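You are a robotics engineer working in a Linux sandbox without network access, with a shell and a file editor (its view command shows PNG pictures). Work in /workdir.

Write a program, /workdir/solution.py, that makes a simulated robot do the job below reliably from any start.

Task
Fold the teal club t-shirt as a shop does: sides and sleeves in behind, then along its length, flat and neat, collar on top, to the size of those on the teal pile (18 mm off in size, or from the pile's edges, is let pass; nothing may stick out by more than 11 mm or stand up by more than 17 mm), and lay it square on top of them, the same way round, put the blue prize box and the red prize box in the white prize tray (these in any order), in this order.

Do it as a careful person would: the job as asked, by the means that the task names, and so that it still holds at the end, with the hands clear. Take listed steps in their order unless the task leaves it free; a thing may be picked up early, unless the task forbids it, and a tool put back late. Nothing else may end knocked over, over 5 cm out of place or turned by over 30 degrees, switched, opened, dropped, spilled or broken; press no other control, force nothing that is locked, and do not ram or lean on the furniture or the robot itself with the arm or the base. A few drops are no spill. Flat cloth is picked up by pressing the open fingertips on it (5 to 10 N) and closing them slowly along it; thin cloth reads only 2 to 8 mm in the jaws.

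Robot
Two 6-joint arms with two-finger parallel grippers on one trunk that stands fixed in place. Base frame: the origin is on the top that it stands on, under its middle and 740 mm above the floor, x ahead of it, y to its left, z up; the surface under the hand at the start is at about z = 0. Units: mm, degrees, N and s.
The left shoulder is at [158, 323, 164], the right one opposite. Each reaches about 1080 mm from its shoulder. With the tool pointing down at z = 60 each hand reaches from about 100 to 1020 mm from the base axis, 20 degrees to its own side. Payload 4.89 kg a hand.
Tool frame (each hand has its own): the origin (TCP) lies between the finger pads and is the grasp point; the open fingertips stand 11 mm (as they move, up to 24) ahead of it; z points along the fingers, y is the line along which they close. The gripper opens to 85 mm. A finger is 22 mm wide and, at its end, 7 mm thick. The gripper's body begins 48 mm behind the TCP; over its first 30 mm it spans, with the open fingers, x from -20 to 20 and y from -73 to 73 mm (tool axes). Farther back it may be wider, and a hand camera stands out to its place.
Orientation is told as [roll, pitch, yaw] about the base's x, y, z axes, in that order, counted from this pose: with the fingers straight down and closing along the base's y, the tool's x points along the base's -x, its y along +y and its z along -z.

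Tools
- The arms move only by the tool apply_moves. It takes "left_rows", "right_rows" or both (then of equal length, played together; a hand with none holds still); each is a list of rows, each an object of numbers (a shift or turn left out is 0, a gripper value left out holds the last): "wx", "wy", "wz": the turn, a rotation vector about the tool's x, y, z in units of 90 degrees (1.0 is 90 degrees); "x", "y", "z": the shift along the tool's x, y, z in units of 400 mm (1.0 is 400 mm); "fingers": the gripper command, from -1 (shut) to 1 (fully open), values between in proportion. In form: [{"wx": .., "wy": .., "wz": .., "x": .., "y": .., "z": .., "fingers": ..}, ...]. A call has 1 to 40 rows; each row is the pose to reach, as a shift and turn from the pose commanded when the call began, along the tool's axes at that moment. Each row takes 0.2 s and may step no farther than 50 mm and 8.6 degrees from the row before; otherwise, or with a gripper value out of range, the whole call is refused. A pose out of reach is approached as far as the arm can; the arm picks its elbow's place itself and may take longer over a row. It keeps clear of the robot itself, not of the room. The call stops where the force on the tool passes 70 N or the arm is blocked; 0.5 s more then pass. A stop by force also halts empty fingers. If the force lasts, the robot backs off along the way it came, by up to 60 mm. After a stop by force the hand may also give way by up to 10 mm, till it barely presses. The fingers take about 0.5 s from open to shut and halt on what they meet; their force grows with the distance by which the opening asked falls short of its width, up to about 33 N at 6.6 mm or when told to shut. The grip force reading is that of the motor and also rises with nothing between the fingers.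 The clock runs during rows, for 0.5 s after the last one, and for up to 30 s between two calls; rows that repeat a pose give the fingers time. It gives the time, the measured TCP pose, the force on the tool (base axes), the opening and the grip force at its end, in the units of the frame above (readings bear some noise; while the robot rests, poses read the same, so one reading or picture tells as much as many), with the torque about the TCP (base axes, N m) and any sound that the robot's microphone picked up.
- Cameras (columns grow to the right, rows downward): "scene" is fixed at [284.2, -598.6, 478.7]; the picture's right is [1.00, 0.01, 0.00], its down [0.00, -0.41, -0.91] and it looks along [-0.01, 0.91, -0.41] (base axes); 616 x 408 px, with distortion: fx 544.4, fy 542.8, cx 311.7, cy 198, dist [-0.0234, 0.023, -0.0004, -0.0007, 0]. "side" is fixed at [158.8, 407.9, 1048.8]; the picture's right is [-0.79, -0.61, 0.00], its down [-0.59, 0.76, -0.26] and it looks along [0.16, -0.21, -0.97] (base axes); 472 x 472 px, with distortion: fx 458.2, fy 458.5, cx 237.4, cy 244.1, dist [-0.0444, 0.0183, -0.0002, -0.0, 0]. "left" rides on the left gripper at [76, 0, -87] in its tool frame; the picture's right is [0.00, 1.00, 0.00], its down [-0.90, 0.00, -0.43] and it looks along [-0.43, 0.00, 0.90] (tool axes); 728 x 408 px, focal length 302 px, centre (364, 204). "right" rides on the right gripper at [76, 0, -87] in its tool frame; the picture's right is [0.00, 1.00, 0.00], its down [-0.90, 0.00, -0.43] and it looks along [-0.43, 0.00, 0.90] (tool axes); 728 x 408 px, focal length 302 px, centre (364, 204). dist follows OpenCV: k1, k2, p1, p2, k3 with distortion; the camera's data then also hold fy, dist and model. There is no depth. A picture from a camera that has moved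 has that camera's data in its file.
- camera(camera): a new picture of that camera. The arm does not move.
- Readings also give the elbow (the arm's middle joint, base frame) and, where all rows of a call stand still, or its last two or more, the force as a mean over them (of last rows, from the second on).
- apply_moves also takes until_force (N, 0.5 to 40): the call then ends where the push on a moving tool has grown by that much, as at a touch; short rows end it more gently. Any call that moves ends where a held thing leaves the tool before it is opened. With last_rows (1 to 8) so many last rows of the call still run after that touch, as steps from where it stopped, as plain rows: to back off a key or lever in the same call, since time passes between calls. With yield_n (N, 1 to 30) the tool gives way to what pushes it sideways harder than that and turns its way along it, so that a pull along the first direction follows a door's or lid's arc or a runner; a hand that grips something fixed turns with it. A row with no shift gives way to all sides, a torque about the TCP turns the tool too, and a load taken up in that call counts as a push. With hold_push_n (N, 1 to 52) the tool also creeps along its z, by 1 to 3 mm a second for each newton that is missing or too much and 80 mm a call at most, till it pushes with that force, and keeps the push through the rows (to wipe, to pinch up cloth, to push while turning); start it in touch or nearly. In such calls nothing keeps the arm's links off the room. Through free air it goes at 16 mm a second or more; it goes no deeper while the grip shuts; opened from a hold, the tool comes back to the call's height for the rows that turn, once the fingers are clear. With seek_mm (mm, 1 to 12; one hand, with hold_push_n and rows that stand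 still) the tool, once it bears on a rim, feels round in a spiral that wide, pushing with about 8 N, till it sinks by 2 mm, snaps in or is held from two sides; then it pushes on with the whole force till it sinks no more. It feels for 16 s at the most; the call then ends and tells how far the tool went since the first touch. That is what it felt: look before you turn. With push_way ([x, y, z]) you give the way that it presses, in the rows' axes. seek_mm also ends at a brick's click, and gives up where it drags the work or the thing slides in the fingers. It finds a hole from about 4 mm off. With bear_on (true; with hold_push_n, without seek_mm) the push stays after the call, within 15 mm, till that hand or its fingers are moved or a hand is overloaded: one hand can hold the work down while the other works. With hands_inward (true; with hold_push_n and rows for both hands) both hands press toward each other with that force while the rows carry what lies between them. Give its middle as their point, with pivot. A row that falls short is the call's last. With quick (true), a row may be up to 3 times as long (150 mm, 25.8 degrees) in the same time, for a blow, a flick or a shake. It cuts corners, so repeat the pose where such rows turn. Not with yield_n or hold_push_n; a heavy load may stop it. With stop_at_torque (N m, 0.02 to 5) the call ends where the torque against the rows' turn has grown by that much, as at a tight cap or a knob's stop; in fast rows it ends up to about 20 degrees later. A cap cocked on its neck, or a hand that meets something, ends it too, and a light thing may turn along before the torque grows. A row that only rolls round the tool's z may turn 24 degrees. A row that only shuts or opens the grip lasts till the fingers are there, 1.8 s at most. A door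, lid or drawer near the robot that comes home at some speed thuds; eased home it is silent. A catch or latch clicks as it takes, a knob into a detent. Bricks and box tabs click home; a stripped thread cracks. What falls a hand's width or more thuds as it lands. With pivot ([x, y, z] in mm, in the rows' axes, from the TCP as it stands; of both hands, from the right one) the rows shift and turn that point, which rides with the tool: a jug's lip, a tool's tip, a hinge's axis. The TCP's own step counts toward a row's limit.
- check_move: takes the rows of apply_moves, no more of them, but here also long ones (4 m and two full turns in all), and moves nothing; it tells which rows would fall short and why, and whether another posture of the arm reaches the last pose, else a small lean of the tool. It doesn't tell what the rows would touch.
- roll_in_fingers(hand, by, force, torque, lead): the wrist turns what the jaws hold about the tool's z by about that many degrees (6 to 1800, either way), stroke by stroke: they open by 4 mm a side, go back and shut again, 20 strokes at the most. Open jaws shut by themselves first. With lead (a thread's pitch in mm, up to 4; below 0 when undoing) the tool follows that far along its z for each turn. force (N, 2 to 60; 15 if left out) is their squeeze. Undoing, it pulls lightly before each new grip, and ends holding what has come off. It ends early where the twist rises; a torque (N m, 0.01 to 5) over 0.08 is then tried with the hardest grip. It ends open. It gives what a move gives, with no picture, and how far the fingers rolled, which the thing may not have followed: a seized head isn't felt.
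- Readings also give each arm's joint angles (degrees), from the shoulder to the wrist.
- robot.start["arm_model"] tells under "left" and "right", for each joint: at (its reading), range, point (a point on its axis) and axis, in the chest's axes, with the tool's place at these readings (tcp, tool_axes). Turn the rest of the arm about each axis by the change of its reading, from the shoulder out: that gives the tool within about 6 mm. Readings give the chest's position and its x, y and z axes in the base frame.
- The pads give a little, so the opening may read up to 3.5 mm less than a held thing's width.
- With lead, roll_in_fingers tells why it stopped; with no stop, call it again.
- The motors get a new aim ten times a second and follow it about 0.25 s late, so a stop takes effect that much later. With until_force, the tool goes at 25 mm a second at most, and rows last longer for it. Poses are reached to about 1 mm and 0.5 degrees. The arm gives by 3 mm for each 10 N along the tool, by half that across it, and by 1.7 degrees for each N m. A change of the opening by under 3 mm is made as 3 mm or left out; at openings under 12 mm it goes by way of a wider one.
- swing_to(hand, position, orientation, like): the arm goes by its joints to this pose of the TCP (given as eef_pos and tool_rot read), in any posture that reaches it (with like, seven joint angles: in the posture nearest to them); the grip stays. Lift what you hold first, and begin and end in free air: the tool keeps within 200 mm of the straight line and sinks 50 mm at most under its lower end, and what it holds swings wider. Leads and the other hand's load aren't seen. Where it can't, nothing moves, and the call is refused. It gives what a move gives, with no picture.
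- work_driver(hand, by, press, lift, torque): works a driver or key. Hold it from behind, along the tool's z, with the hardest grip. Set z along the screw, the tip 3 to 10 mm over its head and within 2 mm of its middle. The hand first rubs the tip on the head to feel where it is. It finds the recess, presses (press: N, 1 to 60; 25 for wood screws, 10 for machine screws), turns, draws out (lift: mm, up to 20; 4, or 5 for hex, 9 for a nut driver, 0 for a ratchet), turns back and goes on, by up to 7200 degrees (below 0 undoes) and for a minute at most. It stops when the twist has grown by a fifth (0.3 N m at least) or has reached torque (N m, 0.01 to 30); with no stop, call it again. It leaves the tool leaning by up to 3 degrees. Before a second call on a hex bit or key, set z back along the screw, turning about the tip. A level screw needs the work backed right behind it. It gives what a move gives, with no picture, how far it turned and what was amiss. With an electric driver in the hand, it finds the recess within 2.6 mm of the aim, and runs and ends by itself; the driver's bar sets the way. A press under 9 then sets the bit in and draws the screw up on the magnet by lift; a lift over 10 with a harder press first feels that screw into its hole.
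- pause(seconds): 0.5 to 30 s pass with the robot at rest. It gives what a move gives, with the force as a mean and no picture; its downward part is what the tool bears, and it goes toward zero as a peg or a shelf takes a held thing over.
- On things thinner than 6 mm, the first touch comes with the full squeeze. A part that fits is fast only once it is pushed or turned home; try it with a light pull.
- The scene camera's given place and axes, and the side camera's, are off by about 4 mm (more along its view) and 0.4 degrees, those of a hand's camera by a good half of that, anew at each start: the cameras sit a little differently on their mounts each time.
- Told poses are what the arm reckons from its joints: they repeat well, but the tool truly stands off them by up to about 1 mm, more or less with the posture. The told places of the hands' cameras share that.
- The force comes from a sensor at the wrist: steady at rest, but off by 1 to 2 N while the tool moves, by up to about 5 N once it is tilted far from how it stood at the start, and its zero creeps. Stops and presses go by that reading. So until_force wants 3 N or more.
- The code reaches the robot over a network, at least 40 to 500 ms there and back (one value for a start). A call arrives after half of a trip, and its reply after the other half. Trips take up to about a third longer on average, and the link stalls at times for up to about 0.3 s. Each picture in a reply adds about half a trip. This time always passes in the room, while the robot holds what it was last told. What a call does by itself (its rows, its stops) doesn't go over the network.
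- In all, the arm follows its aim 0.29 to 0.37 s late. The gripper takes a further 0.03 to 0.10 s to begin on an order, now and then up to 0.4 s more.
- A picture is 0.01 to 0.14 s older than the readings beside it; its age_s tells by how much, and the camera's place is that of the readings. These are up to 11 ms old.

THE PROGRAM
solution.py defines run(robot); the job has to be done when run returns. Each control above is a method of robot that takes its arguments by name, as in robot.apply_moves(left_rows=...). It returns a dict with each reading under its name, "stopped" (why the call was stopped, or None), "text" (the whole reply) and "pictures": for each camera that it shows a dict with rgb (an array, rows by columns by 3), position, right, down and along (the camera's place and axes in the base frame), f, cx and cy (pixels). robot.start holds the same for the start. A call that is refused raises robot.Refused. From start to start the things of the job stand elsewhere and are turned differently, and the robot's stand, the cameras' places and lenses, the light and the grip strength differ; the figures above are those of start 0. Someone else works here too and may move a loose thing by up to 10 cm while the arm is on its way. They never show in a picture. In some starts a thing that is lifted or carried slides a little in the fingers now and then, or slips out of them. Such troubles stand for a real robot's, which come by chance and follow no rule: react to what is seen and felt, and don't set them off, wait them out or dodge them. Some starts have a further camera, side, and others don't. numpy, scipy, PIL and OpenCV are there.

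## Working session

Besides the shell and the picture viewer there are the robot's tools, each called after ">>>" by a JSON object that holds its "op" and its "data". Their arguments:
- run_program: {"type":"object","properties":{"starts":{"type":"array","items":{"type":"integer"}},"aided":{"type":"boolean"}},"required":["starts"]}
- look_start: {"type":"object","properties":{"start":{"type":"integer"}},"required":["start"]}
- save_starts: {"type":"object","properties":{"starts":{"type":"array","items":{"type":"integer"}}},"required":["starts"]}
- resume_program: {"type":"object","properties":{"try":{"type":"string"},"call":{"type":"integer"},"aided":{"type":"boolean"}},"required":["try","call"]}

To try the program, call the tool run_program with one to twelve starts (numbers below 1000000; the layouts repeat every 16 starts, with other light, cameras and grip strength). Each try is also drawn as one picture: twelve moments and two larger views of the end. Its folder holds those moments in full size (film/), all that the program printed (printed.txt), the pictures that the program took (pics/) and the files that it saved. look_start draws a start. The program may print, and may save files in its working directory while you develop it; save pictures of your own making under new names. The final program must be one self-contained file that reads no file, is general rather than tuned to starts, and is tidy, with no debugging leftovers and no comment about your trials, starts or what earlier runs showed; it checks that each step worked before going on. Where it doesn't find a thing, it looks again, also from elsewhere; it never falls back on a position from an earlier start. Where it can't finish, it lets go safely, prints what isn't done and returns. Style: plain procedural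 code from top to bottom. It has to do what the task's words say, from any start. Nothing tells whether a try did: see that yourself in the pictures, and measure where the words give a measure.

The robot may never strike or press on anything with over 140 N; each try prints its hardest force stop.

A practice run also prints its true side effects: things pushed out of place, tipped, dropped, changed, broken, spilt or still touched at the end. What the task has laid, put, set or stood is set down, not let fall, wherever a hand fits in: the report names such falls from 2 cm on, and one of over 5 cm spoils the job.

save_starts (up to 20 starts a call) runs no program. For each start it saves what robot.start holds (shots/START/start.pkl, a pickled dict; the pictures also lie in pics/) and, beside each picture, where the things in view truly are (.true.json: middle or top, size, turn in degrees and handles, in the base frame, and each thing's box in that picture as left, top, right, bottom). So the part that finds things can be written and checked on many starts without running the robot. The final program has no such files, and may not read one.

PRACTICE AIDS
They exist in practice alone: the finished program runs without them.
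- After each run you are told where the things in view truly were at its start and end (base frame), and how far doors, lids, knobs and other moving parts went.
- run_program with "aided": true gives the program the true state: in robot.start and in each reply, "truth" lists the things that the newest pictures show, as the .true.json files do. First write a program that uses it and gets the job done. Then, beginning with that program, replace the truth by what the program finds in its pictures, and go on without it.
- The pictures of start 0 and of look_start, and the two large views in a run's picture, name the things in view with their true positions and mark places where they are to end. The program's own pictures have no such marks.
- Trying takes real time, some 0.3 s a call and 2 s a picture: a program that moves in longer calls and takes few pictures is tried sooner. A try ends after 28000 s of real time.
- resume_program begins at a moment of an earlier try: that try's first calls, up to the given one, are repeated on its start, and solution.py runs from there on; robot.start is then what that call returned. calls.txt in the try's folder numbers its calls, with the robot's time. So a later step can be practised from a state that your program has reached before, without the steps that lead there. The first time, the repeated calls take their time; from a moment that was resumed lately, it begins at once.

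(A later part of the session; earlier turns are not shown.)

View /workdir/v/t.png

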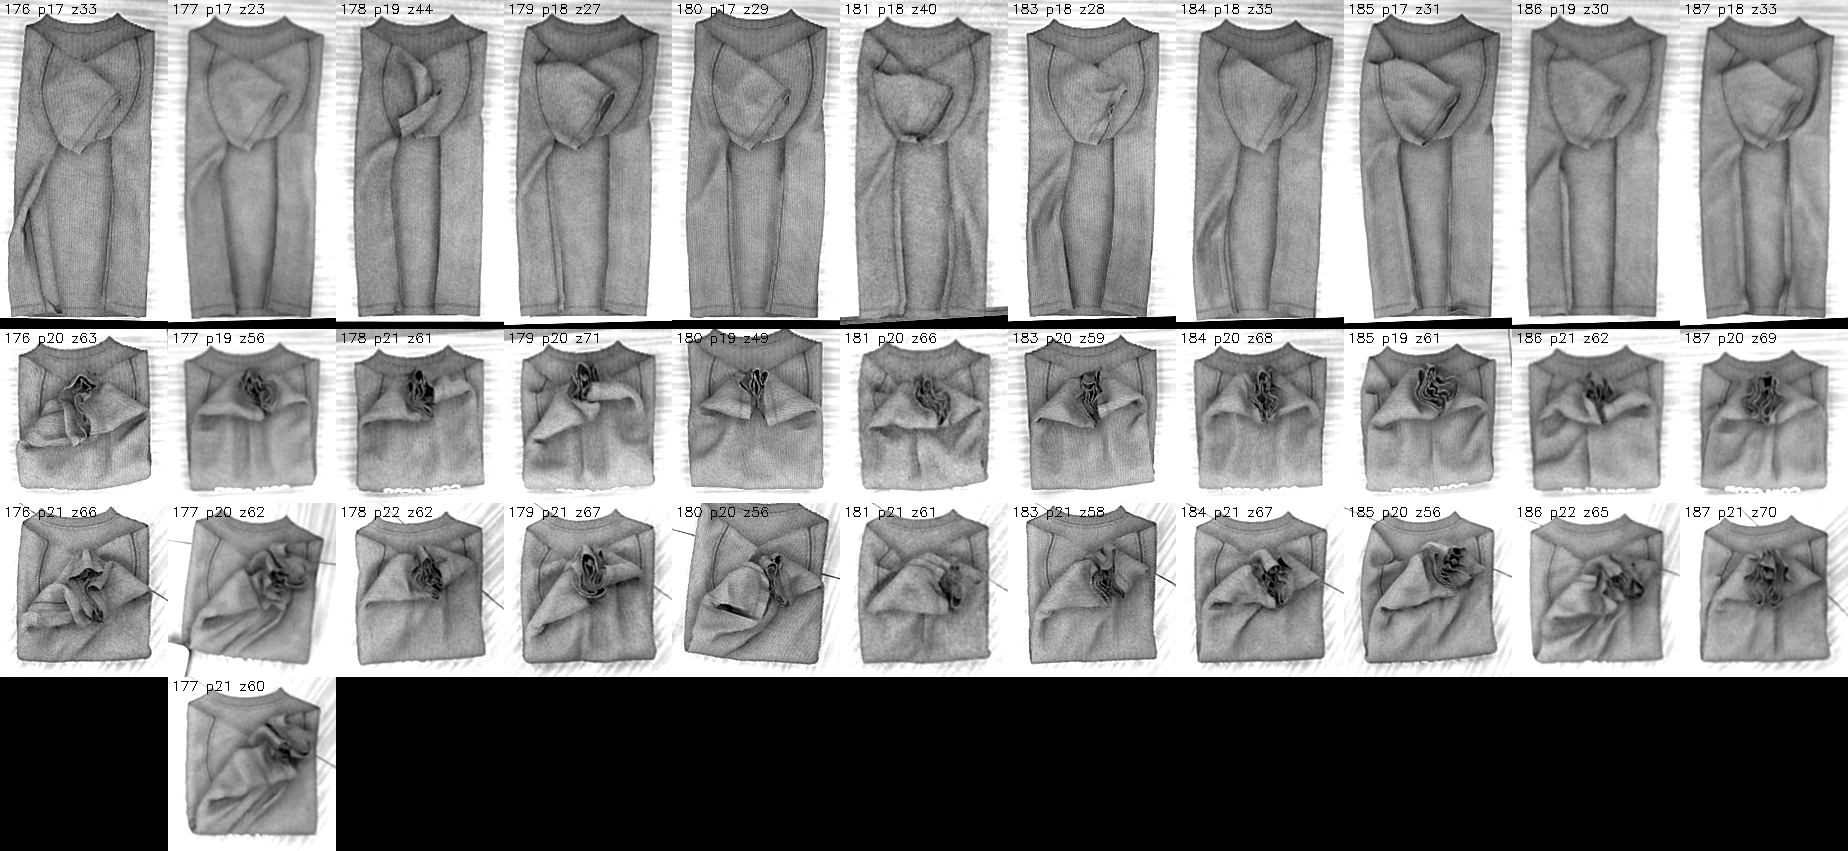

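```bash
cd /workdir; grep -h "^ENDp" runs/033_start177/log.txt; cat dev/endv.py; for d in runs/033_*; do echo $d $(grep -h "^PACKET" $d/log.txt | awk '{print $(NF-1), $NF}' | xargs printf "%.0f/%.0f ") $(grep -h ^SCOOP $d/log.txt) $(grep -h ^CARRY $d/log.txt | sed 's/.*\] \[/[/') $(grep -h ^STRIP $d/log.txt| cut -c1-120); done; ls runs/033_start176; grep -E "^(SHAPE|PINCH|PIC)" runs/033_start176/log.txt | cut -c1-230
```

```text
ENDp {'name': 'teal club t-shirt', 'centre': [78.0, 189.0, 53.0], 'corners': [[-30.0, 280.0, 66.0], [-28.0, 88.0, 49.0], [197.0, 76.0, 38.0], [188.0, 297.0, 64.0]], 'top_z': 75.0, 'own_corners': [[186.0, 278.0, 47.0], [159.0, 141.0, 43.0], [121.0, 221.0, 47.0], [129.0, 154.0, 68.0]], 'lies_open': 0.3, 'neck': [202.0, 177.0, 43.0]}
#!/usr/bin/env python3
# END=end|endp N="e1 e2" endv.py RUN... : end state against the pile, two tries a row
import sys,glob,re
exec(open('/workdir/dev/lib.py').read())
rows=[]; E=os.environ.get('END','end'); ONLY=os.environ.get('ONLY','').split()
for r in sys.argv[1:]:
  for d in sorted(glob.glob('/workdir/runs/%s*'%r)):
    if not os.path.exists(d+'/%s.pkl'%E) or (ONLY and d.split('start')[1] not in ONLY): continue
    D=pickle.load(open(d+'/%s.pkl'%E,'rb')); pic=D['pic']; k=int(d.split('start')[1])%16
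    P=[o for o in D['truth'] if o['name'].startswith('folded')]; P=max(P,key=lambda o:o['centre'][2]); T=[o for o in D['truth'] if o['name'].startswith('teal')][0]
    c=np.array(P['centre'][:2]); u=unit(P['yaw']+90); v=np.array([-u[1],u[0]]); A,B=np.meshgrid(np.arange(160,-160,-1.),np.arange(145,-145,-1.),indexing='ij')
    X=c+A[...,None]*u+B[...,None]*v; uu,vv=project(pic,np.dstack([X,np.full(A.shape,54.)])); im=cv2.remap(pic['rgb'][:,:,::-1],uu.astype('f4'),vv.astype('f4'),cv2.INTER_CUBIC)
    im=(255*(im/255.)**0.7).astype('u1'); px=lambda a,b:(int(145-b),int(160-a))
    cv2.rectangle(im,px(122,107.5),px(-122,-107.5),(0,0,255),1); loc=lambda p:((np.array(p[:2])-c)@u,(np.array(p[:2])-c)@v)
    for p in T['corners']: cv2.circle(im,px(*loc(p)),3,(255,0,0),-1)
    for p in T['own_corners']+[T['neck']]: cv2.circle(im,px(*loc(p)),3,(0,255,255),-1)
    cv2.putText(im,'%s top %.0f'%(d.split('/')[-1],T['top_z']),(3,14),0,0.5,(0,0,255),1); ims=[im]
    print(d.split('/')[-1],'top',T['top_z'],'centre',np.round(loc(T['centre'])),T['centre'][2],'corners',[(*np.round(loc(p)).astype(int).tolist(),int(p[2])) for p in T['corners']],'own',[(*np.round(loc(p)).astype(int).tolist(),int(p[2])) for p in T['own_corners']+[T['neck']]])
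    for n in os.environ.get('N','e1 e2').split():
        h=320 if n.startswith(('e1','k9')) else 200; w=380 if h==320 else 480
        if not os.path.exists(f'{d}/{n}.pkl'): ims.append(np.zeros((320,w,3),'u1')); continue
        p=pickle.load(open(f'{d}/{n}.pkl','rb'))['pic']; x,y=project(p,np.r_[c+(h==200)*30*u,40]); s=p['f']*370/np.linalg.norm(np.r_[c,45]-p['position'])/w*(1 if p['down'][2]<0 else -1)
        j=cv2.warpAffine(p['rgb'][:,:,::-1],np.array([[s,0,x-w/2*s],[0,s,y-160*s]]),(w,320),flags=cv2.INTER_CUBIC|cv2.WARP_INVERSE_MAP); ims.append((255*(j/255.)**0.65).astype('u1'))
    rows.append(np.hstack(ims))
C=int(os.environ.get('C',2)); rows+=[0*rows[0]]*(-len(rows)%C)
cv2.imwrite('/workdir/v/t.png',np.vstack([np.hstack(rows[i:i+C]) for i in range(0,len(rows),C)]))
runs/033_start176 243/211 247/213 SCOOP [7.3 8.8] [6.8 7.3] STRIP 15:119/-100 60:122/-103 120:122/-106 180:113/-106 240:112/-108 300:108/-107 360:104/-111 420:98/-113 450:96/-114 a
runs/033_start177 232/211 249/211 237/211 SCOOP [7.1 6.5] [6.5 6.1] STRIP 15:99/-95 60:101/-98 120:106/-101 180:109/-103 240:108/-101 300:108/-104 360:106/-110 420:102/-114 450:102/-116 a
runs/033_start178 228/202 238/201 SCOOP [6.4 8.4] [6.1 7.2] STRIP 15:100/-95 60:102/-96 120:105/-99 180:106/-101 240:104/-102 300:103/-101 360:98/-101 420:93/-105 450:94/-107 a 1..
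runs/033_start179 235/211 243/212 SCOOP [8.3 8.1] [7.3 7.5] STRIP 15:110/-95 60:111/-97 120:113/-100 180:116/-101 240:115/-102 300:113/-101 360:111/-104 420:105/-111 450:103/-113 a
runs/033_start180 259/212 280/217 SCOOP [8.9 6.8] [7.3 5.7] STRIP 15:105/-98 60:108/-100 120:111/-106 180:113/-110 240:110/-111 300:107/-110 360:102/-110 420:97/-112 450:97/-114 a
runs/033_start181 236/205 242/205 SCOOP [7.2 8.1] [6.4 7.2] STRIP 15:103/-98 60:106/-99 120:108/-100 180:110/-102 240:109/-101 300:108/-101 360:106/-104 420:103/-105 450:97/-106 a
runs/033_start182 0/0
runs/033_start183 244/203 249/203 SCOOP [7.1 6.8] [6.5 6.5] STRIP 15:102/-88 60:103/-93 120:105/-97 180:104/-99 240:101/-102 300:101/-102 360:101/-106 420:102/-106 450:104/-107 a -
runs/033_start184 234/205 240/207 SCOOP [8.8 8.4] [7.2 6.8] STRIP 15:104/-89 60:107/-93 120:107/-96 180:106/-98 240:104/-99 300:102/-102 360:101/-110 420:98/-116 450:96/-116 a -2..
runs/033_start185 231/211 240/210 SCOOP [6. 6.] [4.8 6. ] STRIP 15:89/-101 60:93/-102 120:98/-104 180:105/-105 240:108/-106 300:110/-105 360:109/-107 420:103/-112 450:95/-115 a -
runs/033_start186 227/209 235/210 SCOOP [7.6 8.4] [6.9 7.1] STRIP 15:108/-95 60:110/-97 120:110/-99 180:112/-99 240:112/-101 300:111/-97 360:106/-104 420:104/-110 450:103/-113 a 0.
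runs/033_start187 220/202 232/202 SCOOP [8.4 6.8] [7.6 6.4] STRIP 15:94/-98 60:97/-100 120:100/-103 180:102/-106 240:103/-106 300:103/-105 360:101/-108 420:96/-110 450:92/-112 a -3
calls.txt
e1.pkl
e1.png
e1p.pkl
e1p.png
end.pkl
end.png
endp.pkl
endp.png
film
film.png
hangleft.pkl
hangleft.png
log.txt
p01_look_from.pkl
p01_look_from.png
p02_look_from.pkl
p02_look_from.png
p03_look_from.pkl
p03_look_from.png
p04_look_from.pkl
p04_look_from.png
p05_overview.pkl
p05_overview.png
p05_top.png
p06_overview.pkl
p06_overview.png
p06_top.png
p07_find_shirt.pkl
p07_find_shirt.png
p08_overview.pkl
p08_overview.png
p08_top.png
p09_overview.pkl
p09_overview.png
p09_top.png
p10_<lambda>.pkl
p10_<lambda>.png
p11_overview.pkl
p11_overview.png
p11_top.png
p12_<lambda>.pkl
p12_<lambda>.png
p13_overview.pkl
p13_overview.png
p13_top.png
p14_<lambda>.pkl
p14_<lambda>.png
p15_overview.pkl
p15_overview.png
p15_top.png
p16_<lambda>.pkl
p16_<lambda>.png
p17_overview.pkl
p17_overview.png
p17_top.png
p18_overview.pkl
p18_overview.png
p18_top.png
p19_<lambda>.pkl
p19_<lambda>.png
p20_overview.pkl
p20_overview.png
p20_top.png
p21_overview.pkl
p21_overview.png
p21_top.png
p22_carry_to_pile.pkl
p22_carry_to_pile.png
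p23_<lambda>.pkl
p23_<lambda>.png
p24_look_from.pkl
p24_look_from.png
p25_look_from.pkl
p25_look_from.png
p26_look_from.pkl
p26_look_from.png
p27_look_from.pkl
p27_look_from.png
p28_look_from.pkl
p28_look_from.png
p29_look_from.pkl
p29_look_from.png
p30_take_box.pkl
p30_take_box.png
p31_look_from.pkl
p31_look_from.png
p32_take_box.pkl
p32_take_box.png
p33_look_from.pkl
p33_look_from.png
pat.pkl
pat.png
pics
printed.txt
solution.py
PIC p01_look_from [3] {'centre': [449.0, 625.0, 2.0], 'top_z': 7.0, 'own_corners': [[189.0, 443.0, 2.0], [189.0, 807.0, 3.0], [576.0, 900.0, 3.0], [576.0, 350.0, 3.0]]}
PIC p02_look_from [6] {'centre': [449.0, 625.0, 2.0], 'top_z': 7.0, 'own_corners': [[189.0, 443.0, 2.0], [189.0, 807.0, 3.0], [576.0, 900.0, 3.0], [576.0, 350.0, 3.0]]}
PIC p03_look_from [9] {'centre': [449.0, 625.0, 2.0], 'top_z': 7.0, 'own_corners': [[189.0, 443.0, 2.0], [189.0, 807.0, 3.0], [576.0, 900.0, 3.0], [576.0, 350.0, 3.0]]}
PIC p04_look_from [11] {'centre': [449.0, 625.0, 2.0], 'top_z': 7.0, 'own_corners': [[189.0, 443.0, 2.0], [189.0, 807.0, 3.0], [576.0, 900.0, 3.0], [576.0, 350.0, 3.0]]}
PIC p05_overview [15] {'centre': [449.0, 625.0, 2.0], 'top_z': 7.0, 'own_corners': [[189.0, 443.0, 2.0], [189.0, 807.0, 3.0], [576.0, 900.0, 3.0], [576.0, 350.0, 3.0]]}
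PIC p06_overview [17] {'centre': [449.0, 625.0, 2.0], 'top_z': 7.0, 'own_corners': [[189.0, 443.0, 2.0], [189.0, 807.0, 3.0], [576.0, 900.0, 3.0], [576.0, 350.0, 3.0]]}
PIC p07_find_shirt [20] {'centre': [449.0, 625.0, 2.0], 'top_z': 7.0, 'own_corners': [[189.0, 443.0, 2.0], [189.0, 807.0, 3.0], [576.0, 900.0, 3.0], [576.0, 350.0, 3.0]]}
PIC p08_overview [23] {'centre': [449.0, 625.0, 2.0], 'top_z': 7.0, 'own_corners': [[189.0, 443.0, 2.0], [189.0, 807.0, 3.0], [576.0, 900.0, 3.0], [576.0, 350.0, 3.0]]}
PIC p09_overview [25] {'centre': [449.0, 625.0, 2.0], 'top_z': 7.0, 'own_corners': [[189.0, 443.0, 2.0], [189.0, 807.0, 3.0], [576.0, 900.0, 3.0], [576.0, 350.0, 3.0]]}
PINCH 24 True [2.9] 2.7
PIC p10_<lambda> [34] {'centre': [442.0, 629.0, 4.0], 'top_z': 28.0, 'own_corners': [[192.0, 567.0, 8.0], [183.0, 798.0, 2.0], [569.0, 896.0, 2.0], [538.0, 364.0, 2.0]]}
PIC p11_overview [39] {'centre': [442.0, 629.0, 4.0], 'top_z': 26.0, 'own_corners': [[197.0, 573.0, 16.0], [183.0, 798.0, 2.0], [569.0, 896.0, 2.0], [538.0, 364.0, 2.0]]}
SHAPE [188.6 613.9   1.1] 15:180/-102 60:181/-105 120:181/-108 180:181/-121 240:182/-141 300:235/-231 360:273/-243 420:217/-176 450:163/-131 a -1..493
PINCH 24 True [4.4] 20.4
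PIC p12_<lambda> [43] {'centre': [445.0, 648.0, 4.0], 'top_z': 38.0, 'own_corners': [[199.0, 582.0, 12.0], [183.0, 798.0, 2.0], [572.0, 894.0, 2.0], [581.0, 651.0, 19.0]]}
PIC p13_overview [47] {'centre': [444.0, 648.0, 4.0], 'top_z': 24.0, 'own_corners': [[199.0, 582.0, 11.0], [183.0, 798.0, 2.0], [571.0, 894.0, 2.0], [575.0, 658.0, 13.0]]}
SHAPE [1.867e+02 6.153e+02 6.000e-01] 15:180/-101 60:180/-104 120:181/-106 180:182/-104 240:182/-107 300:236/-106 360:271/-109 420:218/-114 450:162/-116 a -1..491
PINCH 24 True [4.] 2.2
PIC p14_<lambda> [52] {'centre': [435.0, 639.0, 5.0], 'top_z': 26.0, 'own_corners': [[191.0, 581.0, 11.0], [187.0, 664.0, 11.0], [514.0, 870.0, 2.0], [569.0, 662.0, 13.0]]}
PIC p15_overview [56] {'centre': [435.0, 640.0, 5.0], 'top_z': 25.0, 'own_corners': [[191.0, 581.0, 11.0], [188.0, 673.0, 14.0], [514.0, 870.0, 2.0], [569.0, 661.0, 13.0]]}
SHAPE [182.2 612.5   1.4] 15:117/-101 60:121/-103 120:121/-105 180:127/-106 240:134/-107 300:224/-107 360:228/-110 420:172/-113 450:133/-114 a -1..490
PINCH 24 True [4.] 5.8
PIC p16_<lambda> [60] {'centre': [437.0, 620.0, 7.0], 'top_z': 42.0, 'own_corners': [[191.0, 581.0, 11.0], [188.0, 674.0, 14.0], [545.0, 566.0, 16.0], [568.0, 661.0, 12.0]]}
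PIC p17_overview [64] {'centre': [435.0, 618.0, 6.0], 'top_z': 33.0, 'own_corners': [[191.0, 581.0, 11.0], [188.0, 674.0, 14.0], [542.0, 563.0, 13.0], [567.0, 658.0, 12.0]]}
SHAPE [181.3 611.3   1.3] 15:119/-100 60:122/-103 120:122/-106 180:113/-106 240:112/-108 300:108/-107 360:104/-111 420:98/-113 450:96/-114 a -0..489
PIC p18_overview [72] {'centre': [435.0, 618.0, 6.0], 'top_z': 33.0, 'own_corners': [[190.0, 578.0, 13.0], [187.0, 681.0, 21.0], [542.0, 563.0, 13.0], [567.0, 658.0, 12.0]]}
SHAPE [181.5 611.2   1.3] 15:120/-101 60:124/-104 120:121/-106 180:113/-106 240:112/-108 300:107/-107 360:104/-110 420:98/-113 450:96/-113 a -2..489
PIC p19_<lambda> [78] {'centre': [536.0, 616.0, 14.0], 'top_z': 57.0, 'own_corners': [[562.0, 621.0, 54.0], [504.0, 627.0, 19.0], [558.0, 566.0, 8.0], [580.0, 659.0, 6.0]]}
PIC p20_overview [83] {'centre': [536.0, 616.0, 14.0], 'top_z': 63.0, 'own_corners': [[560.0, 618.0, 63.0], [502.0, 627.0, 18.0], [557.0, 566.0, 8.0], [580.0, 659.0, 7.0]]}
PIC p21_overview [89] {'centre': [519.0, 397.0, 13.0], 'top_z': 66.0, 'own_corners': [[513.0, 422.0, 66.0], [535.0, 363.0, 18.0], [546.0, 444.0, 8.0], [459.0, 408.0, 10.0]]}
PIC p22_carry_to_pile [96] {'centre': [316.0, 198.0, 211.0], 'top_z': 329.0, 'own_corners': [[294.0, 298.0, 103.0], [282.0, 106.0, 97.0], [318.0, 248.0, 197.0], [331.0, 161.0, 163.0]]}
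PIC p23_<lambda> [99] {'centre': [76.0, 204.0, 52.0], 'top_z': 82.0, 'own_corners': [[183.0, 314.0, 37.0], [155.0, 98.0, 44.0], [88.0, 252.0, 47.0], [131.0, 174.0, 57.0]]}
PIC p24_look_from [111] {'centre': [75.0, 204.0, 52.0], 'top_z': 74.0, 'own_corners': [[183.0, 314.0, 37.0], [156.0, 98.0, 44.0], [89.0, 252.0, 47.0], [132.0, 174.0, 57.0]]}
PIC p25_look_from [114] {'centre': [75.0, 204.0, 52.0], 'top_z': 74.0, 'own_corners': [[183.0, 314.0, 37.0], [156.0, 98.0, 44.0], [89.0, 252.0, 47.0], [132.0, 174.0, 57.0]]}
PIC p26_look_from [142] {'centre': [75.0, 203.0, 51.0], 'top_z': 72.0, 'own_corners': [[182.0, 314.0, 38.0], [154.0, 96.0, 43.0], [89.0, 252.0, 47.0], [132.0, 173.0, 54.0]]}
PIC p27_look_from [145] {'centre': [75.0, 203.0, 51.0], 'top_z': 72.0, 'own_corners': [[182.0, 314.0, 38.0], [154.0, 96.0, 43.0], [89.0, 252.0, 47.0], [132.0, 173.0, 54.0]]}
PIC p28_look_from [148] {'centre': [75.0, 203.0, 51.0], 'top_z': 72.0, 'own_corners': [[182.0, 314.0, 38.0], [154.0, 96.0, 43.0], [89.0, 252.0, 47.0], [132.0, 173.0, 54.0]]}
PIC p29_look_from [150] {'centre': [75.0, 203.0, 51.0], 'top_z': 72.0, 'own_corners': [[182.0, 314.0, 38.0], [154.0, 96.0, 43.0], [89.0, 252.0, 47.0], [132.0, 173.0, 54.0]]}
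PIC p30_take_box [152] {'centre': [75.0, 203.0, 51.0], 'top_z': 72.0, 'own_corners': [[182.0, 314.0, 38.0], [154.0, 96.0, 43.0], [89.0, 252.0, 47.0], [132.0, 173.0, 54.0]]}
PIC p31_look_from [162] {'centre': [75.0, 203.0, 51.0], 'top_z': 72.0, 'own_corners': [[182.0, 314.0, 38.0], [154.0, 96.0, 43.0], [89.0, 252.0, 47.0], [132.0, 173.0, 54.0]]}
PIC p32_take_box [164] {'centre': [75.0, 203.0, 51.0], 'top_z': 72.0, 'own_corners': [[182.0, 314.0, 38.0], [154.0, 96.0, 43.0], [89.0, 252.0, 47.0], [132.0, 173.0, 54.0]]}
PIC p33_look_from [174] {'centre': [75.0, 203.0, 51.0], 'top_z': 72.0, 'own_corners': [[182.0, 314.0, 38.0], [154.0, 96.0, 43.0], [89.0, 252.0, 47.0], [132.0, 173.0, 54.0]]}
```

```bash
cd /workdir; cat > dev/seq.py <<'E'
#!/usr/bin/env python3
# seq.py RUNDIR... : all top views of the side folding
import sys,glob,cv2,numpy as np
rows=[]
for d in sys.argv[1:]:
    ims=[]
    for f in sorted(glob.glob('/workdir/runs/%s/p*_top.png'%d))[4:9]:
        im=cv2.imread(f); im=(255*(im/255.)**0.6).astype('u1'); im=cv2.resize(im,None,fx=0.6,fy=0.6,interpolation=cv2.INTER_AREA)
        cv2.putText(im,d[-3:]+' '+f.split('/')[-1][:3],(3,14),0,0.5,(0,0,255),1); ims.append(im)
    ims+=[0*ims[0]]*(5-len(ims)); rows.append(np.hstack(ims))
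cv2.imwrite('/workdir/v/t.png',np.vstack(rows))
E
python3 dev/seq.py 033_start176 033_start179 033_start185; sed -n '/^\[49\]/,/^\[56\]/p' runs/033_start176/log.txt | cut -c1-200;  grep -E "^\[(4[6-9]|5[0-9])\]" runs/033_start176/log.txt | cut -c1-200
```

```text
[49] t=102.6 real=711 l q=[199.7, 782.7, 31.5, 1.3, 0.0, 0.0] F=[-0.2, -0.4, 0.1] w=24.0 g=0.0 
[50] t=110.3 real=830 l q=[199.7, 783.5, 26.0, 1.3, -0.3, -0.0] F=[0.2, -2.1, 9.2] w=4.0 g=2.2 
PINCH 24 True [4.] 2.2
[51] t=113.1 real=893 l q=[201.2, 654.3, 31.7, 0.8, 0.0, 0.0] F=[-0.5, 0.4, 1.1] w=1.5 g=20.9 
PIC p14_<lambda> [52] {'centre': [435.0, 639.0, 5.0], 'top_z': 26.0, 'own_corners': [[191.0, 581.0, 11.0], [187.0, 664.0, 11.0], [514.0, 870.0, 2.0], [569.0, 662.0, 13.0]]}
[53] t=114.9 real=922 l q=[200.9, 654.3, 30.7, 0.8, 0.0, 0.0] F=[-0.6, -0.1, 1.1] w=20.5 g=0.0 
[54] t=116.4 real=936 l q=[201.0, 639.0, 106.8, 0.8, -0.0, 0.1] F=[-0.6, -0.2, -0.3] w=20.5 g=0.3 
[55] t=119.6 real=941 l q=[407.5, 621.3, 491.1, -0.1, -7.7, 0.0] F=[-0.3, -0.3, 0.8] w=85.1 g=0.1 
PIC p15_overview [56] {'centre': [435.0, 640.0, 5.0], 'top_z': 25.0, 'own_corners': [[191.0, 581.0, 11.0], [188.0, 673.0, 14.0], [514.0, 870.0, 2.0], [569.0, 661.0, 13.0]]}
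SHAPE [182.2 612.5   1.4] 15:117/-101 60:121/-103 120:121/-105 180:127/-106 240:134/-107 300:224/-107 360:228/-110 420:172/-113 450:133/-114 a -1..490
[57] t=123.2 real=950 l q=[495.9, 844.9, 29.7, 48.9, 0.0, -0.3] F=[0.1, -0.4, 0.0] w=24.4 g=0.1 
[58] t=130.8 real=1062 l q=[496.0, 845.3, 26.1, 49.3, 0.2, -0.2] F=[-1.6, -1.8, 9.6] w=4.0 g=5.8 
PINCH 24 True [4.] 5.8
[59] t=135.1 real=1142 l q=[521.3, 571.0, 29.0, -28.9, 21.4, 39.5] F=[1.3, 0.8, -0.6] w=3.3 g=4.8 
PIC p16_<lambda> [60] {'centre': [437.0, 620.0, 7.0], 'top_z': 42.0, 'own_corners': [[191.0, 581.0, 11.0], [188.0, 674.0, 14.0], [545.0, 566.0, 16.0], [568.0, 661.0, 12.0]]}
[61] t=137.0 real=1167 l q=[521.4, 571.2, 29.5, -28.9, 21.4, 39.5] F=[1.9, 0.8, 1.3] w=20.5 g=0.1 
[62] t=138.7 real=1185 l q=[511.4, 552.5, 109.8, -28.9, 21.4, 39.5] F=[2.2, 0.3, -1.4] w=20.0 g=0.1 
[63] t=142.1 real=1189 l q=[409.2, 620.6, 489.6, 0.1, -7.9, -0.0] F=[-0.1, -0.6, 0.2] w=85.1 g=0.0 
PIC p17_overview [64] {'centre': [435.0, 618.0, 6.0], 'top_z': 33.0, 'own_corners': [[191.0, 581.0, 11.0], [188.0, 674.0, 14.0], [542.0, 563.0, 13.0], [567.0, 658.0, 12.0]]}
SHAPE [181.3 611.3   1.3] 15:119/-100 60:122/-103 120:122/-106 180:113/-106 240:112/-108 300:108/-107 360:104/-111 420:98/-113 450:96/-114 a -0..489
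BASE1 64 {'left': [1.984226363340548, 2.450158408879019], 'right': [0.257742867119104, 3.1131510638944726]} [181.28115544061885, 611.3116448407186, 1.3111682659798896] [447.1457399195952, 621.08096913
STRIP 15:119/-100 60:122/-103 120:122/-106 180:113/-106 240:112/-108 300:108/-107 360:104/-111 420:98/-113 450:96/-114 a -0..489
[67] t=146.0 real=1195 l q=[200.0, 622.2, 36.5, 1.5, -15.0, -0.4] F=[-0.2, -0.4, 1.4] w=85.1 g=0.1 
[68] t=149.9 real=1226 l q=[199.8, 622.7, 27.5, 1.5, -15.0, -0.3] F=[-1.1, -1.3, 6.8] w=0.0 g=14.6 
[69] t=152.3 real=1251 l q=[199.9, 622.7, 27.7, 1.5, -15.0, -0.3] F=[-0.4, -0.2, 0.7] w=85.1 g=0.0 
[70] t=154.0 real=1263 l q=[199.4, 622.1, 100.2, 1.5, -15.0, -0.3] F=[-0.7, -0.5, 0.4] w=85.1 g=0.1 
[71] t=157.2 real=1268 l q=[409.7, 621.3, 490.4, -0.4, -8.0, 0.1] F=[-0.8, -0.6, 0.5] w=85.1 g=0.1 
PIC p18_overview [72] {'centre': [435.0, 618.0, 6.0], 'top_z': 33.0, 'own_corners': [[190.0, 578.0, 13.0], [187.0, 681.0, 21.0], [542.0, 563.0, 13.0], [567.0, 658.0, 12.0]]}
SHAPE [181.5 611.2   1.3] 15:120/-101 60:124/-104 120:121/-106 180:113/-106 240:112/-108 300:107/-107 360:104/-110 420:98/-113 450:96/-113 a -2..489
[75] t=161.1 real=1278 l q=[204.7, 620.1, 36.4, 1.6, -15.1, -0.8] F=[-0.7, -0.7, 1.0] w=85.1 g=0.0 
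[76] t=168.5 real=1352 l q=[205.4, 620.6, 28.2, 1.6, -14.9, -0.3] F=[0.6, -0.5, 3.1] w=4.0 g=7.7 
[77] t=172.2 real=1412 l q=[604.3, 613.3, 55.4, 1.3, -20.5, -0.7] F=[-1.1, -0.8, 1.2] w=4.0 g=7.7 
PIC p19_<lambda> [78] {'centre': [536.0, 616.0, 14.0], 'top_z': 57.0, 'own_corners': [[562.0, 621.0, 54.0], [504.0, 627.0, 19.0], [558.0, 566.0, 8.0], [580.0, 659.0, 6.0]]}
[79] t=174.0 real=1449 l q=[604.1, 613.7, 55.5, 1.4, -19.8, -0.5] F=[-0.4, -0.6, 0.8] w=40.0 g=0.0 
[80] t=175.6 real=1471 l q=[619.6, 613.4, 126.8, 1.3, -20.7, -0.8] F=[-0.5, -0.2, 1.0] w=40.0 g=0.0 
[81] t=177.1 real=1475 l q=[481.6, 618.6, 250.2, 1.3, 0.3, -0.1] F=[-0.1, -0.3, -0.3] w=40.0 g=0.0 
[82] t=179.7 real=1478 l q=[411.5, 619.7, 489.9, -0.1, -0.4, 0.1] F=[-0.1, -0.4, -0.3] w=84.7 g=0.1 
PIC p20_overview [83] {'centre': [536.0, 616.0, 14.0], 'top_z': 63.0, 'own_corners': [[560.0, 618.0, 63.0], [502.0, 627.0, 18.0], [557.0, 566.0, 8.0], [580.0, 659.0, 7.0]]}
PACKET [435.78266051 624.46638798  -3.81072551] 243.03114087981191 211.39111396520124
BASE2 83 {'left': [1.984226363340548, 2.450158408879019], 'right': [0.257742867119104, 3.1131510638944726]} [181.5108433464564, 611.2255707766285, 1.3086732612210774] [447.1457399195952, 621.080969132
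[84] t=183.0 real=1489 l q=[550.6, 616.5, 35.1, -3.8, -0.2, -0.2] F=[-0.4, -0.2, 0.8] w=85.1 g=0.2 
[85] t=185.0 real=1522 l q=[551.0, 617.0, 29.8, -3.8, -0.0, -0.2] F=[-0.1, -0.5, 1.5] w=85.1 g=0.2 
[86] t=190.9 real=1679 l q=[520.8, 405.0, 23.5, 138.2, 0.3, 0.6] F=[1.2, 1.5, 4.7] w=85.1 g=1.0 
[87] t=192.1 real=1702 l q=[520.2, 404.8, 101.4, 138.1, 0.1, 0.4] F=[0.1, -0.1, -0.2] w=84.7 g=0.1 
[88] t=197.4 real=1713 l q=[410.1, 407.1, 489.1, -0.1, -1.4, -0.3] F=[-0.3, 0.0, -0.8] w=84.7 g=0.0 
PIC p21_overview [89] {'centre': [519.0, 397.0, 13.0], 'top_z': 66.0, 'own_corners': [[513.0, 422.0, 66.0], [535.0, 363.0, 18.0], [546.0, 444.0, 8.0], [459.0, 408.0, 10.0]]}
PACKET [573.36194405 311.53114911 123.51483557] 247.29634469636105 212.84749805382268
BASE3 89 {'left': [1.984226363340548, 2.450158408879019], 'right': [0.257742867119104, 3.1131510638944726]} [181.5108433464564, 611.2255707766285, 1.3086732612210774] [447.1457399195952, 621.080969132
[90] t=202.2 real=1721 l q=[617.6, 352.5, 204.8, -146.7, -5.3, 2.8] F=[-0.2, -0.3, 0.0] w=49.9 g=0.1 
[91] t=204.9 real=1726 r q=[521.4, 282.8, 210.6, 33.5, -7.5, 16.6] F=[0.8, 0.8, 0.9] w=49.9 g=0.1 
[92] t=206.7 real=1734 l q=[616.5, 352.6, 34.8, -146.5, -5.3, 2.2] F=[0.2, -0.8, 1.2] w=49.9 g=0.0 r q=[521.4, 282.9, 41.3, 33.4, -7.5, 16.9] F=[0.7, 0.1, 0.7] w=49.9 g=0.0 
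[93] t=209.6 real=1788 l q=[616.4, 352.7, 30.1, -146.6, -5.2, 2.7] F=[-0.7, 0.7, 8.9] w=7.3 g=16.7 r q=[519.6, 288.6, 30.0, 33.7, -7.6, 17.4] F=[0.6, 2.0, 9.0] w=8.8 g=14.5 
SCOOP [7.3 8.8]
[94] t=213.0 real=1851 l q=[582.2, 316.1, 315.8, -146.6, -5.3, 2.5] F=[-0.3, -0.3, -0.2] w=6.8 g=16.8 r q=[485.9, 247.2, 313.5, 33.6, -7.7, 16.8] F=[1.2, 0.7, -0.5] w=7.7 g=12.0 
[95] t=216.8 real=1915 l q=[322.3, 255.2, 329.3, -91.3, -0.2, -3.1] F=[0.4, 0.4, -0.6] w=6.8 g=16.3 r q=[317.7, 139.2, 328.4, 88.3, 0.2, 2.9] F=[0.7, 1.2, -0.4] w=7.3 g=10.9 
PIC p22_carry_to_pile [96] {'centre': [316.0, 198.0, 211.0], 'top_z': 329.0, 'own_corners': [[294.0, 298.0, 103.0], [282.0, 106.0, 97.0], [318.0, 248.0, 197.0], [331.0, 161.0, 163.0]]}
CARRY [-26.82483752 206.5883698   -3.48671114] [6.8 7.3]
[98] t=223.1 real=2023 l q=[-17.4, 260.6, 78.5, -91.1, 27.1, 9.0] F=[2.3, 0.3, 0.0] w=6.8 g=16.7 r q=[1.8, 148.1, 79.9, 88.5, -28.9, 1.1] F=[1.8, 0.7, 3.9] w=7.3 g=11.2 
PIC p23_<lambda> [99] {'centre': [76.0, 204.0, 52.0], 'top_z': 82.0, 'own_corners': [[183.0, 314.0, 37.0], [155.0, 98.0, 44.0], [88.0, 252.0, 47.0], [131.0, 174.0, 57.0]]}
[100] t=224.9 real=2057 l q=[-17.4, 260.6, 78.5, -91.1, 26.9, 9.0] F=[1.7, 0.3, -1.0] w=29.7 g=0.1 r q=[1.4, 148.1, 79.8, 88.5, -28.9, 1.1] F=[-1.3, 0.3, 2.9] w=29.9 g=0.0 
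[101] t=226.5 real=2081 l q=[-36.0, 261.5, 148.1, -91.1, 27.3, 8.9] F=[0.5, 1.1, -1.2] w=29.7 g=0.1 r q=[-16.4, 148.9, 148.9, 88.5, -28.8, 1.2] F=[-0.6, -0.1, -0.4] w=30.4 g=0.0 
TOP released (79.0, [75.0, 204.0, 52.0])
[104] t=228.4 real=2087 l q=[-28.7, 284.6, 123.3, -93.6, 26.9, 8.7] F=[1.3, 0.7, -1.1] w=0.0 g=16.8 r q=[-15.9, 124.5, 123.1, 86.7, -29.1, 0.6] F=[0.0, 0.3, 0.4] w=0.0 g=15.3 
[105] t=230.8 real=2119 l q=[-29.1, 284.7, 73.1, -93.6, 27.0, 8.7] F=[0.6, 0.3, -0.1] w=0.0 g=16.8 r q=[-16.6, 124.4, 74.1, 86.2, -29.2, 0.9] F=[-1.5, -0.3, 5.3] w=0.0 g=15.8 
[106] t=232.1 real=2140 l q=[-35.3, 261.8, 148.1, -91.3, 27.3, 8.8] F=[0.9, 0.5, -1.7] w=0.0 g=17.2 r q=[-17.1, 149.0, 147.8, 88.7, -28.4, 0.7] F=[-0.7, -0.7, -0.6] w=0.0 g=15.3 
[107] t=235.3 real=2165 l q=[310.0, 258.2, 330.2, -91.4, 0.1, -2.8] F=[-0.6, -0.6, -0.3] w=0.0 g=17.2 r q=[308.8, 138.2, 327.3, 88.4, -0.2, 3.0] F=[0.4, 0.8, -0.9] w=0.0 g=15.4 
[108] t=238.2 real=2170 r q=[399.6, -59.7, 299.8, -0.1, -0.2, 0.1] F=[-0.3, 0.7, -0.2] w=84.7 g=0.0 
[109] t=244.3 real=2214 l q=[100.1, 900.1, 318.2, -0.2, 0.1, -0.2] F=[0.8, -0.3, 0.4] w=85.1 g=0.1 
BASE4 109 {'left': [1.984226363340548, 2.450158408879019], 'right': [0.257742867119104, 3.1131510638944726]} [181.5108433464564, 611.2255707766285, 1.3086732612210774] [447.1457399195952, 621.08096913
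[110] t=247.1 real=2218 r q=[162.6, 189.7, 308.9, -0.1, -24.9, 0.0] F=[0.4, -0.1, 0.3] w=84.7 g=0.1 
PIC p24_look_from [111] {'centre': [75.0, 204.0, 52.0], 'top_z': 74.0, 'own_corners': [[183.0, 314.0, 37.0], [156.0, 98.0, 44.0], [89.0, 252.0, 47.0], [132.0, 174.0, 57.0]]}
END {'name': 'teal club t-shirt', 'centre': [75.0, 204.0, 52.0], 'corners': [[-38.0, 101.0, 58.0], [169.0, 72.0, 39.0], [197.0, 311.0, 49.0], [-28.0, 303.0, 56.0]], 'top_z': 74.0, 'own_corners': [[183
[113] t=249.5 real=2223 r q=[302.7, 190.0, 307.4, -0.2, -54.8, 0.2] F=[-0.7, -0.5, 0.9] w=84.7 g=0.0 
PIC p25_look_from [114] {'centre': [75.0, 204.0, 52.0], 'top_z': 74.0, 'own_corners': [[183.0, 314.0, 37.0], [156.0, 98.0, 44.0], [89.0, 252.0, 47.0], [132.0, 174.0, 57.0]]}
[117] t=253.9 real=2236 r q=[133.5, 121.2, 80.6, 86.4, -0.1, -0.1] F=[0.3, 0.4, 0.6] w=60.1 g=0.1 
[118] t=256.1 real=2270 r q=[132.8, 122.1, 68.2, 86.9, -0.2, -0.1] F=[-0.1, 0.5, 2.3] w=60.1 g=0.4 
[119] t=257.2 real=2286 r q=[132.9, 120.4, 139.5, 86.4, 0.3, 0.1] F=[0.3, 1.1, -1.2] w=60.1 g=0.0 
[121] t=259.3 real=2295 r q=[142.3, 271.9, 80.4, 86.4, -0.0, -0.1] F=[0.4, 1.0, 0.0] w=60.1 g=0.1 
[122] t=261.5 real=2333 r q=[142.6, 271.9, 66.6, 86.8, -0.4, 0.4] F=[0.2, 0.9, 7.8] w=61.2 g=2.2 
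[123] t=262.6 real=2349 r q=[141.3, 271.1, 136.8, 86.3, 0.3, -0.2] F=[0.0, 0.9, -0.4] w=60.1 g=0.0 
[125] t=266.1 real=2357 r q=[138.8, 196.8, 80.1, -3.5, -0.1, 0.1] F=[0.3, 0.0, 1.2] w=60.1 g=0.1 
[126] t=268.3 real=2390 r q=[137.6, 196.5, 67.5, -3.5, -0.1, -0.2] F=[-0.4, -0.2, 7.7] w=60.7 g=1.7 
[127] t=269.4 real=2407 r q=[137.5, 195.9, 136.8, -3.5, -0.1, 0.2] F=[-0.1, 0.5, -0.3] w=60.1 g=0.1 
[129] t=273.1 real=2416 r q=[53.9, 127.2, 80.0, 86.5, -11.7, -0.1] F=[0.2, 0.0, 0.5] w=60.1 g=0.0 
[130] t=275.3 real=2445 r q=[51.7, 126.5, 73.1, 86.4, -11.6, -0.1] F=[1.6, 0.4, 6.6] w=60.7 g=2.2 
[131] t=276.4 real=2461 r q=[53.4, 125.8, 137.4, 86.4, -12.3, -0.0] F=[0.3, -0.2, -0.4] w=60.1 g=0.1 
[133] t=278.6 real=2470 r q=[62.1, 271.6, 80.2, 86.5, -12.0, 0.1] F=[-0.3, 0.9, 0.7] w=60.1 g=0.0 
[134] t=280.7 real=2502 r q=[60.7, 271.9, 73.8, 86.5, -11.6, 0.4] F=[1.7, 0.0, 6.6] w=60.7 g=1.3 
[135] t=281.9 real=2517 r q=[62.1, 271.3, 137.0, 86.9, -12.3, -0.5] F=[0.2, 0.2, -0.8] w=60.1 g=0.1 
[137] t=285.5 real=2525 r q=[57.7, 201.4, 79.8, -3.6, -12.2, -0.0] F=[-0.1, 0.6, 0.0] w=60.1 g=0.0 
[138] t=287.7 real=2559 r q=[55.9, 201.5, 69.0, -3.6, -11.6, 0.5] F=[2.2, 0.6, 7.1] w=60.7 g=0.9 
[139] t=288.9 real=2572 r q=[57.9, 201.8, 137.9, -3.3, -12.3, -0.4] F=[-0.1, 0.4, -0.5] w=60.1 g=0.0 
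[140] t=290.7 real=2574 r q=[250.4, 148.9, 250.0, -0.1, 0.1, -0.1] F=[0.4, 0.4, 0.1] w=60.1 g=0.2 
[141] t=292.6 real=2576 r q=[161.0, 190.7, 309.1, -0.1, -25.0, -0.1] F=[0.2, 0.1, -0.1] w=84.7 g=0.0 
PIC p26_look_from [142] {'centre': [75.0, 203.0, 51.0], 'top_z': 72.0, 'own_corners': [[182.0, 314.0, 38.0], [154.0, 96.0, 43.0], [89.0, 252.0, 47.0], [132.0, 173.0, 54.0]]}
ENDp {'name': 'teal club t-shirt', 'centre': [75.0, 203.0, 51.0], 'corners': [[-38.0, 100.0, 59.0], [201.0, 102.0, 44.0], [196.0, 310.0, 50.0], [-28.0, 303.0, 57.0]], 'top_z': 72.0, 'own_corners': [[1
[144] t=295.1 real=2581 r q=[302.9, 190.3, 307.8, 0.1, -55.1, 0.0] F=[-2.0, -0.3, 1.7] w=84.7 g=0.0 
PIC p27_look_from [145] {'centre': [75.0, 203.0, 51.0], 'top_z': 72.0, 'own_corners': [[182.0, 314.0, 38.0], [154.0, 96.0, 43.0], [89.0, 252.0, 47.0], [132.0, 173.0, 54.0]]}
[147] t=297.6 real=2585 r q=[164.4, 196.4, 309.0, 0.2, -24.8, 0.0] F=[0.7, 0.4, 0.3] w=84.7 g=0.2 
PIC p28_look_from [148] {'centre': [75.0, 203.0, 51.0], 'top_z': 72.0, 'own_corners': [[182.0, 314.0, 38.0], [154.0, 96.0, 43.0], [89.0, 252.0, 47.0], [132.0, 173.0, 54.0]]}
SQUARE True
[149] t=299.6 real=2588 r q=[249.9, 90.0, 321.2, -0.1, -10.3, -0.2] F=[0.1, 0.6, 0.3] w=84.7 g=0.0 
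PIC p29_look_from [150] {'centre': [75.0, 203.0, 51.0], 'top_z': 72.0, 'own_corners': [[182.0, 314.0, 38.0], [154.0, 96.0, 43.0], [89.0, 252.0, 47.0], [132.0, 173.0, 54.0]]}
[151] t=303.5 real=2594 r q=[435.4, 2.8, 110.1, -15.0, 0.2, -0.1] F=[-0.2, 1.1, 0.3] w=84.7 g=0.0 
PIC p30_take_box [152] {'centre': [75.0, 203.0, 51.0], 'top_z': 72.0, 'own_corners': [[182.0, 314.0, 38.0], [154.0, 96.0, 43.0], [89.0, 252.0, 47.0], [132.0, 173.0, 54.0]]}
[153] t=305.0 real=2597 r q=[435.6, 4.2, 68.6, -15.0, 0.2, -0.1] F=[0.2, 0.7, 0.5] w=78.1 g=0.1 
[154] t=307.3 real=2599 r q=[436.0, 3.6, 32.0, -15.0, -0.5, 0.2] F=[0.9, 0.3, 0.0] w=78.1 g=0.0 
[155] t=309.2 real=2602 r q=[436.1, 4.6, 31.5, -15.0, 0.2, -0.1] F=[-0.3, 0.5, 0.3] w=49.9 g=20.8 
[156] t=310.8 real=2604 r q=[435.9, 4.4, 84.0, -15.0, 0.2, -0.1] F=[0.0, 0.9, -1.3] w=49.9 g=20.7 
[157] t=315.3 real=2610 r q=[310.0, 265.1, 84.5, 89.7, 0.1, 0.2] F=[0.3, 0.9, -0.5] w=49.9 g=20.5 
[158] t=319.4 real=2617 r q=[310.0, 265.0, 27.7, 90.2, -0.0, 0.1] F=[0.9, 1.1, 1.7] w=49.9 g=20.8 STOP stopped in row 17 (right hand): the force on the tool changed by as much as was asked; the comman
[159] t=321.0 real=2618 r q=[309.9, 265.0, 27.7, 90.2, -0.0, 0.1] F=[0.9, 0.9, 0.9] w=64.0 g=0.0 
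[160] t=323.3 real=2621 r q=[310.5, 265.0, 160.0, 90.2, -0.2, -0.4] F=[-0.5, 0.7, -0.7] w=64.0 g=0.1 
[161] t=326.9 real=2624 r q=[250.4, 89.4, 320.6, 0.1, -10.1, 0.2] F=[0.3, 0.6, -0.2] w=85.1 g=0.0 
PIC p31_look_from [162] {'centre': [75.0, 203.0, 51.0], 'top_z': 72.0, 'own_corners': [[182.0, 314.0, 38.0], [154.0, 96.0, 43.0], [89.0, 252.0, 47.0], [132.0, 173.0, 54.0]]}
[163] t=330.5 real=2629 r q=[356.0, 24.0, 110.1, -15.0, 0.1, -0.1] F=[0.5, 1.0, 0.0] w=85.1 g=0.1 
PIC p32_take_box [164] {'centre': [75.0, 203.0, 51.0], 'top_z': 72.0, 'own_corners': [[182.0, 314.0, 38.0], [154.0, 96.0, 43.0], [89.0, 252.0, 47.0], [132.0, 173.0, 54.0]]}
[165] t=334.0 real=2633 r q=[357.0, 24.4, 67.9, 74.8, -0.1, 0.1] F=[0.3, 1.0, -0.1] w=78.1 g=0.0 
[166] t=336.2 real=2635 r q=[356.6, 25.4, 31.3, 75.2, -0.1, 0.1] F=[0.6, 0.0, 0.5] w=78.1 g=0.1 
[167] t=338.2 real=2637 r q=[357.3, 25.0, 32.3, 74.8, 0.1, -0.2] F=[0.2, 0.5, 0.4] w=49.9 g=20.4 
[168] t=339.7 real=2640 r q=[357.1, 25.0, 84.6, 75.3, -0.0, 0.3] F=[1.2, 0.6, -1.1] w=49.9 g=20.8 
[169] t=342.1 real=2643 r q=[309.8, 185.2, 83.5, 89.7, -0.0, -0.3] F=[0.0, 0.7, -0.5] w=49.9 g=20.8 
[170] t=346.0 real=2649 r q=[310.7, 185.6, 28.2, 90.2, -0.2, 0.1] F=[0.1, 1.0, 1.0] w=49.9 g=20.7 STOP stopped in row 16 (right hand): the force on the tool changed by as much as was asked; the comman
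[171] t=347.5 real=2651 r q=[310.7, 185.6, 28.1, 90.2, -0.2, 0.1] F=[0.6, 0.6, 0.2] w=64.0 g=0.1 
[172] t=349.9 real=2654 r q=[309.9, 185.1, 160.0, 90.2, 0.1, -0.1] F=[0.3, 0.6, -0.8] w=64.0 g=0.1 
[173] t=353.4 real=2658 r q=[249.3, 90.1, 320.4, -0.1, -9.9, 0.0] F=[0.5, -0.3, -0.4] w=85.1 g=0.0 
PIC p33_look_from [174] {'centre': [75.0, 203.0, 51.0], 'top_z': 72.0, 'own_corners': [[182.0, 314.0, 38.0], [154.0, 96.0, 43.0], [89.0, 252.0, 47.0], [132.0, 173.0, 54.0]]}
[46] t=98.5 real=701 l q=[409.3, 622.3, 489.6, -0.3, -7.8, -0.1] F=[-0.3, -0.5, 0.7] w=84.7 g=0.1 
[49] t=102.6 real=711 l q=[199.7, 782.7, 31.5, 1.3, 0.0, 0.0] F=[-0.2, -0.4, 0.1] w=24.0 g=0.0 
[50] t=110.3 real=830 l q=[199.7, 783.5, 26.0, 1.3, -0.3, -0.0] F=[0.2, -2.1, 9.2] w=4.0 g=2.2 
[51] t=113.1 real=893 l q=[201.2, 654.3, 31.7, 0.8, 0.0, 0.0] F=[-0.5, 0.4, 1.1] w=1.5 g=20.9 
[53] t=114.9 real=922 l q=[200.9, 654.3, 30.7, 0.8, 0.0, 0.0] F=[-0.6, -0.1, 1.1] w=20.5 g=0.0 
[54] t=116.4 real=936 l q=[201.0, 639.0, 106.8, 0.8, -0.0, 0.1] F=[-0.6, -0.2, -0.3] w=20.5 g=0.3 
[55] t=119.6 real=941 l q=[407.5, 621.3, 491.1, -0.1, -7.7, 0.0] F=[-0.3, -0.3, 0.8] w=85.1 g=0.1 
[57] t=123.2 real=950 l q=[495.9, 844.9, 29.7, 48.9, 0.0, -0.3] F=[0.1, -0.4, 0.0] w=24.4 g=0.1 
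[58] t=130.8 real=1062 l q=[496.0, 845.3, 26.1, 49.3, 0.2, -0.2] F=[-1.6, -1.8, 9.6] w=4.0 g=5.8 
[59] t=135.1 real=1142 l q=[521.3, 571.0, 29.0, -28.9, 21.4, 39.5] F=[1.3, 0.8, -0.6] w=3.3 g=4.8 
```

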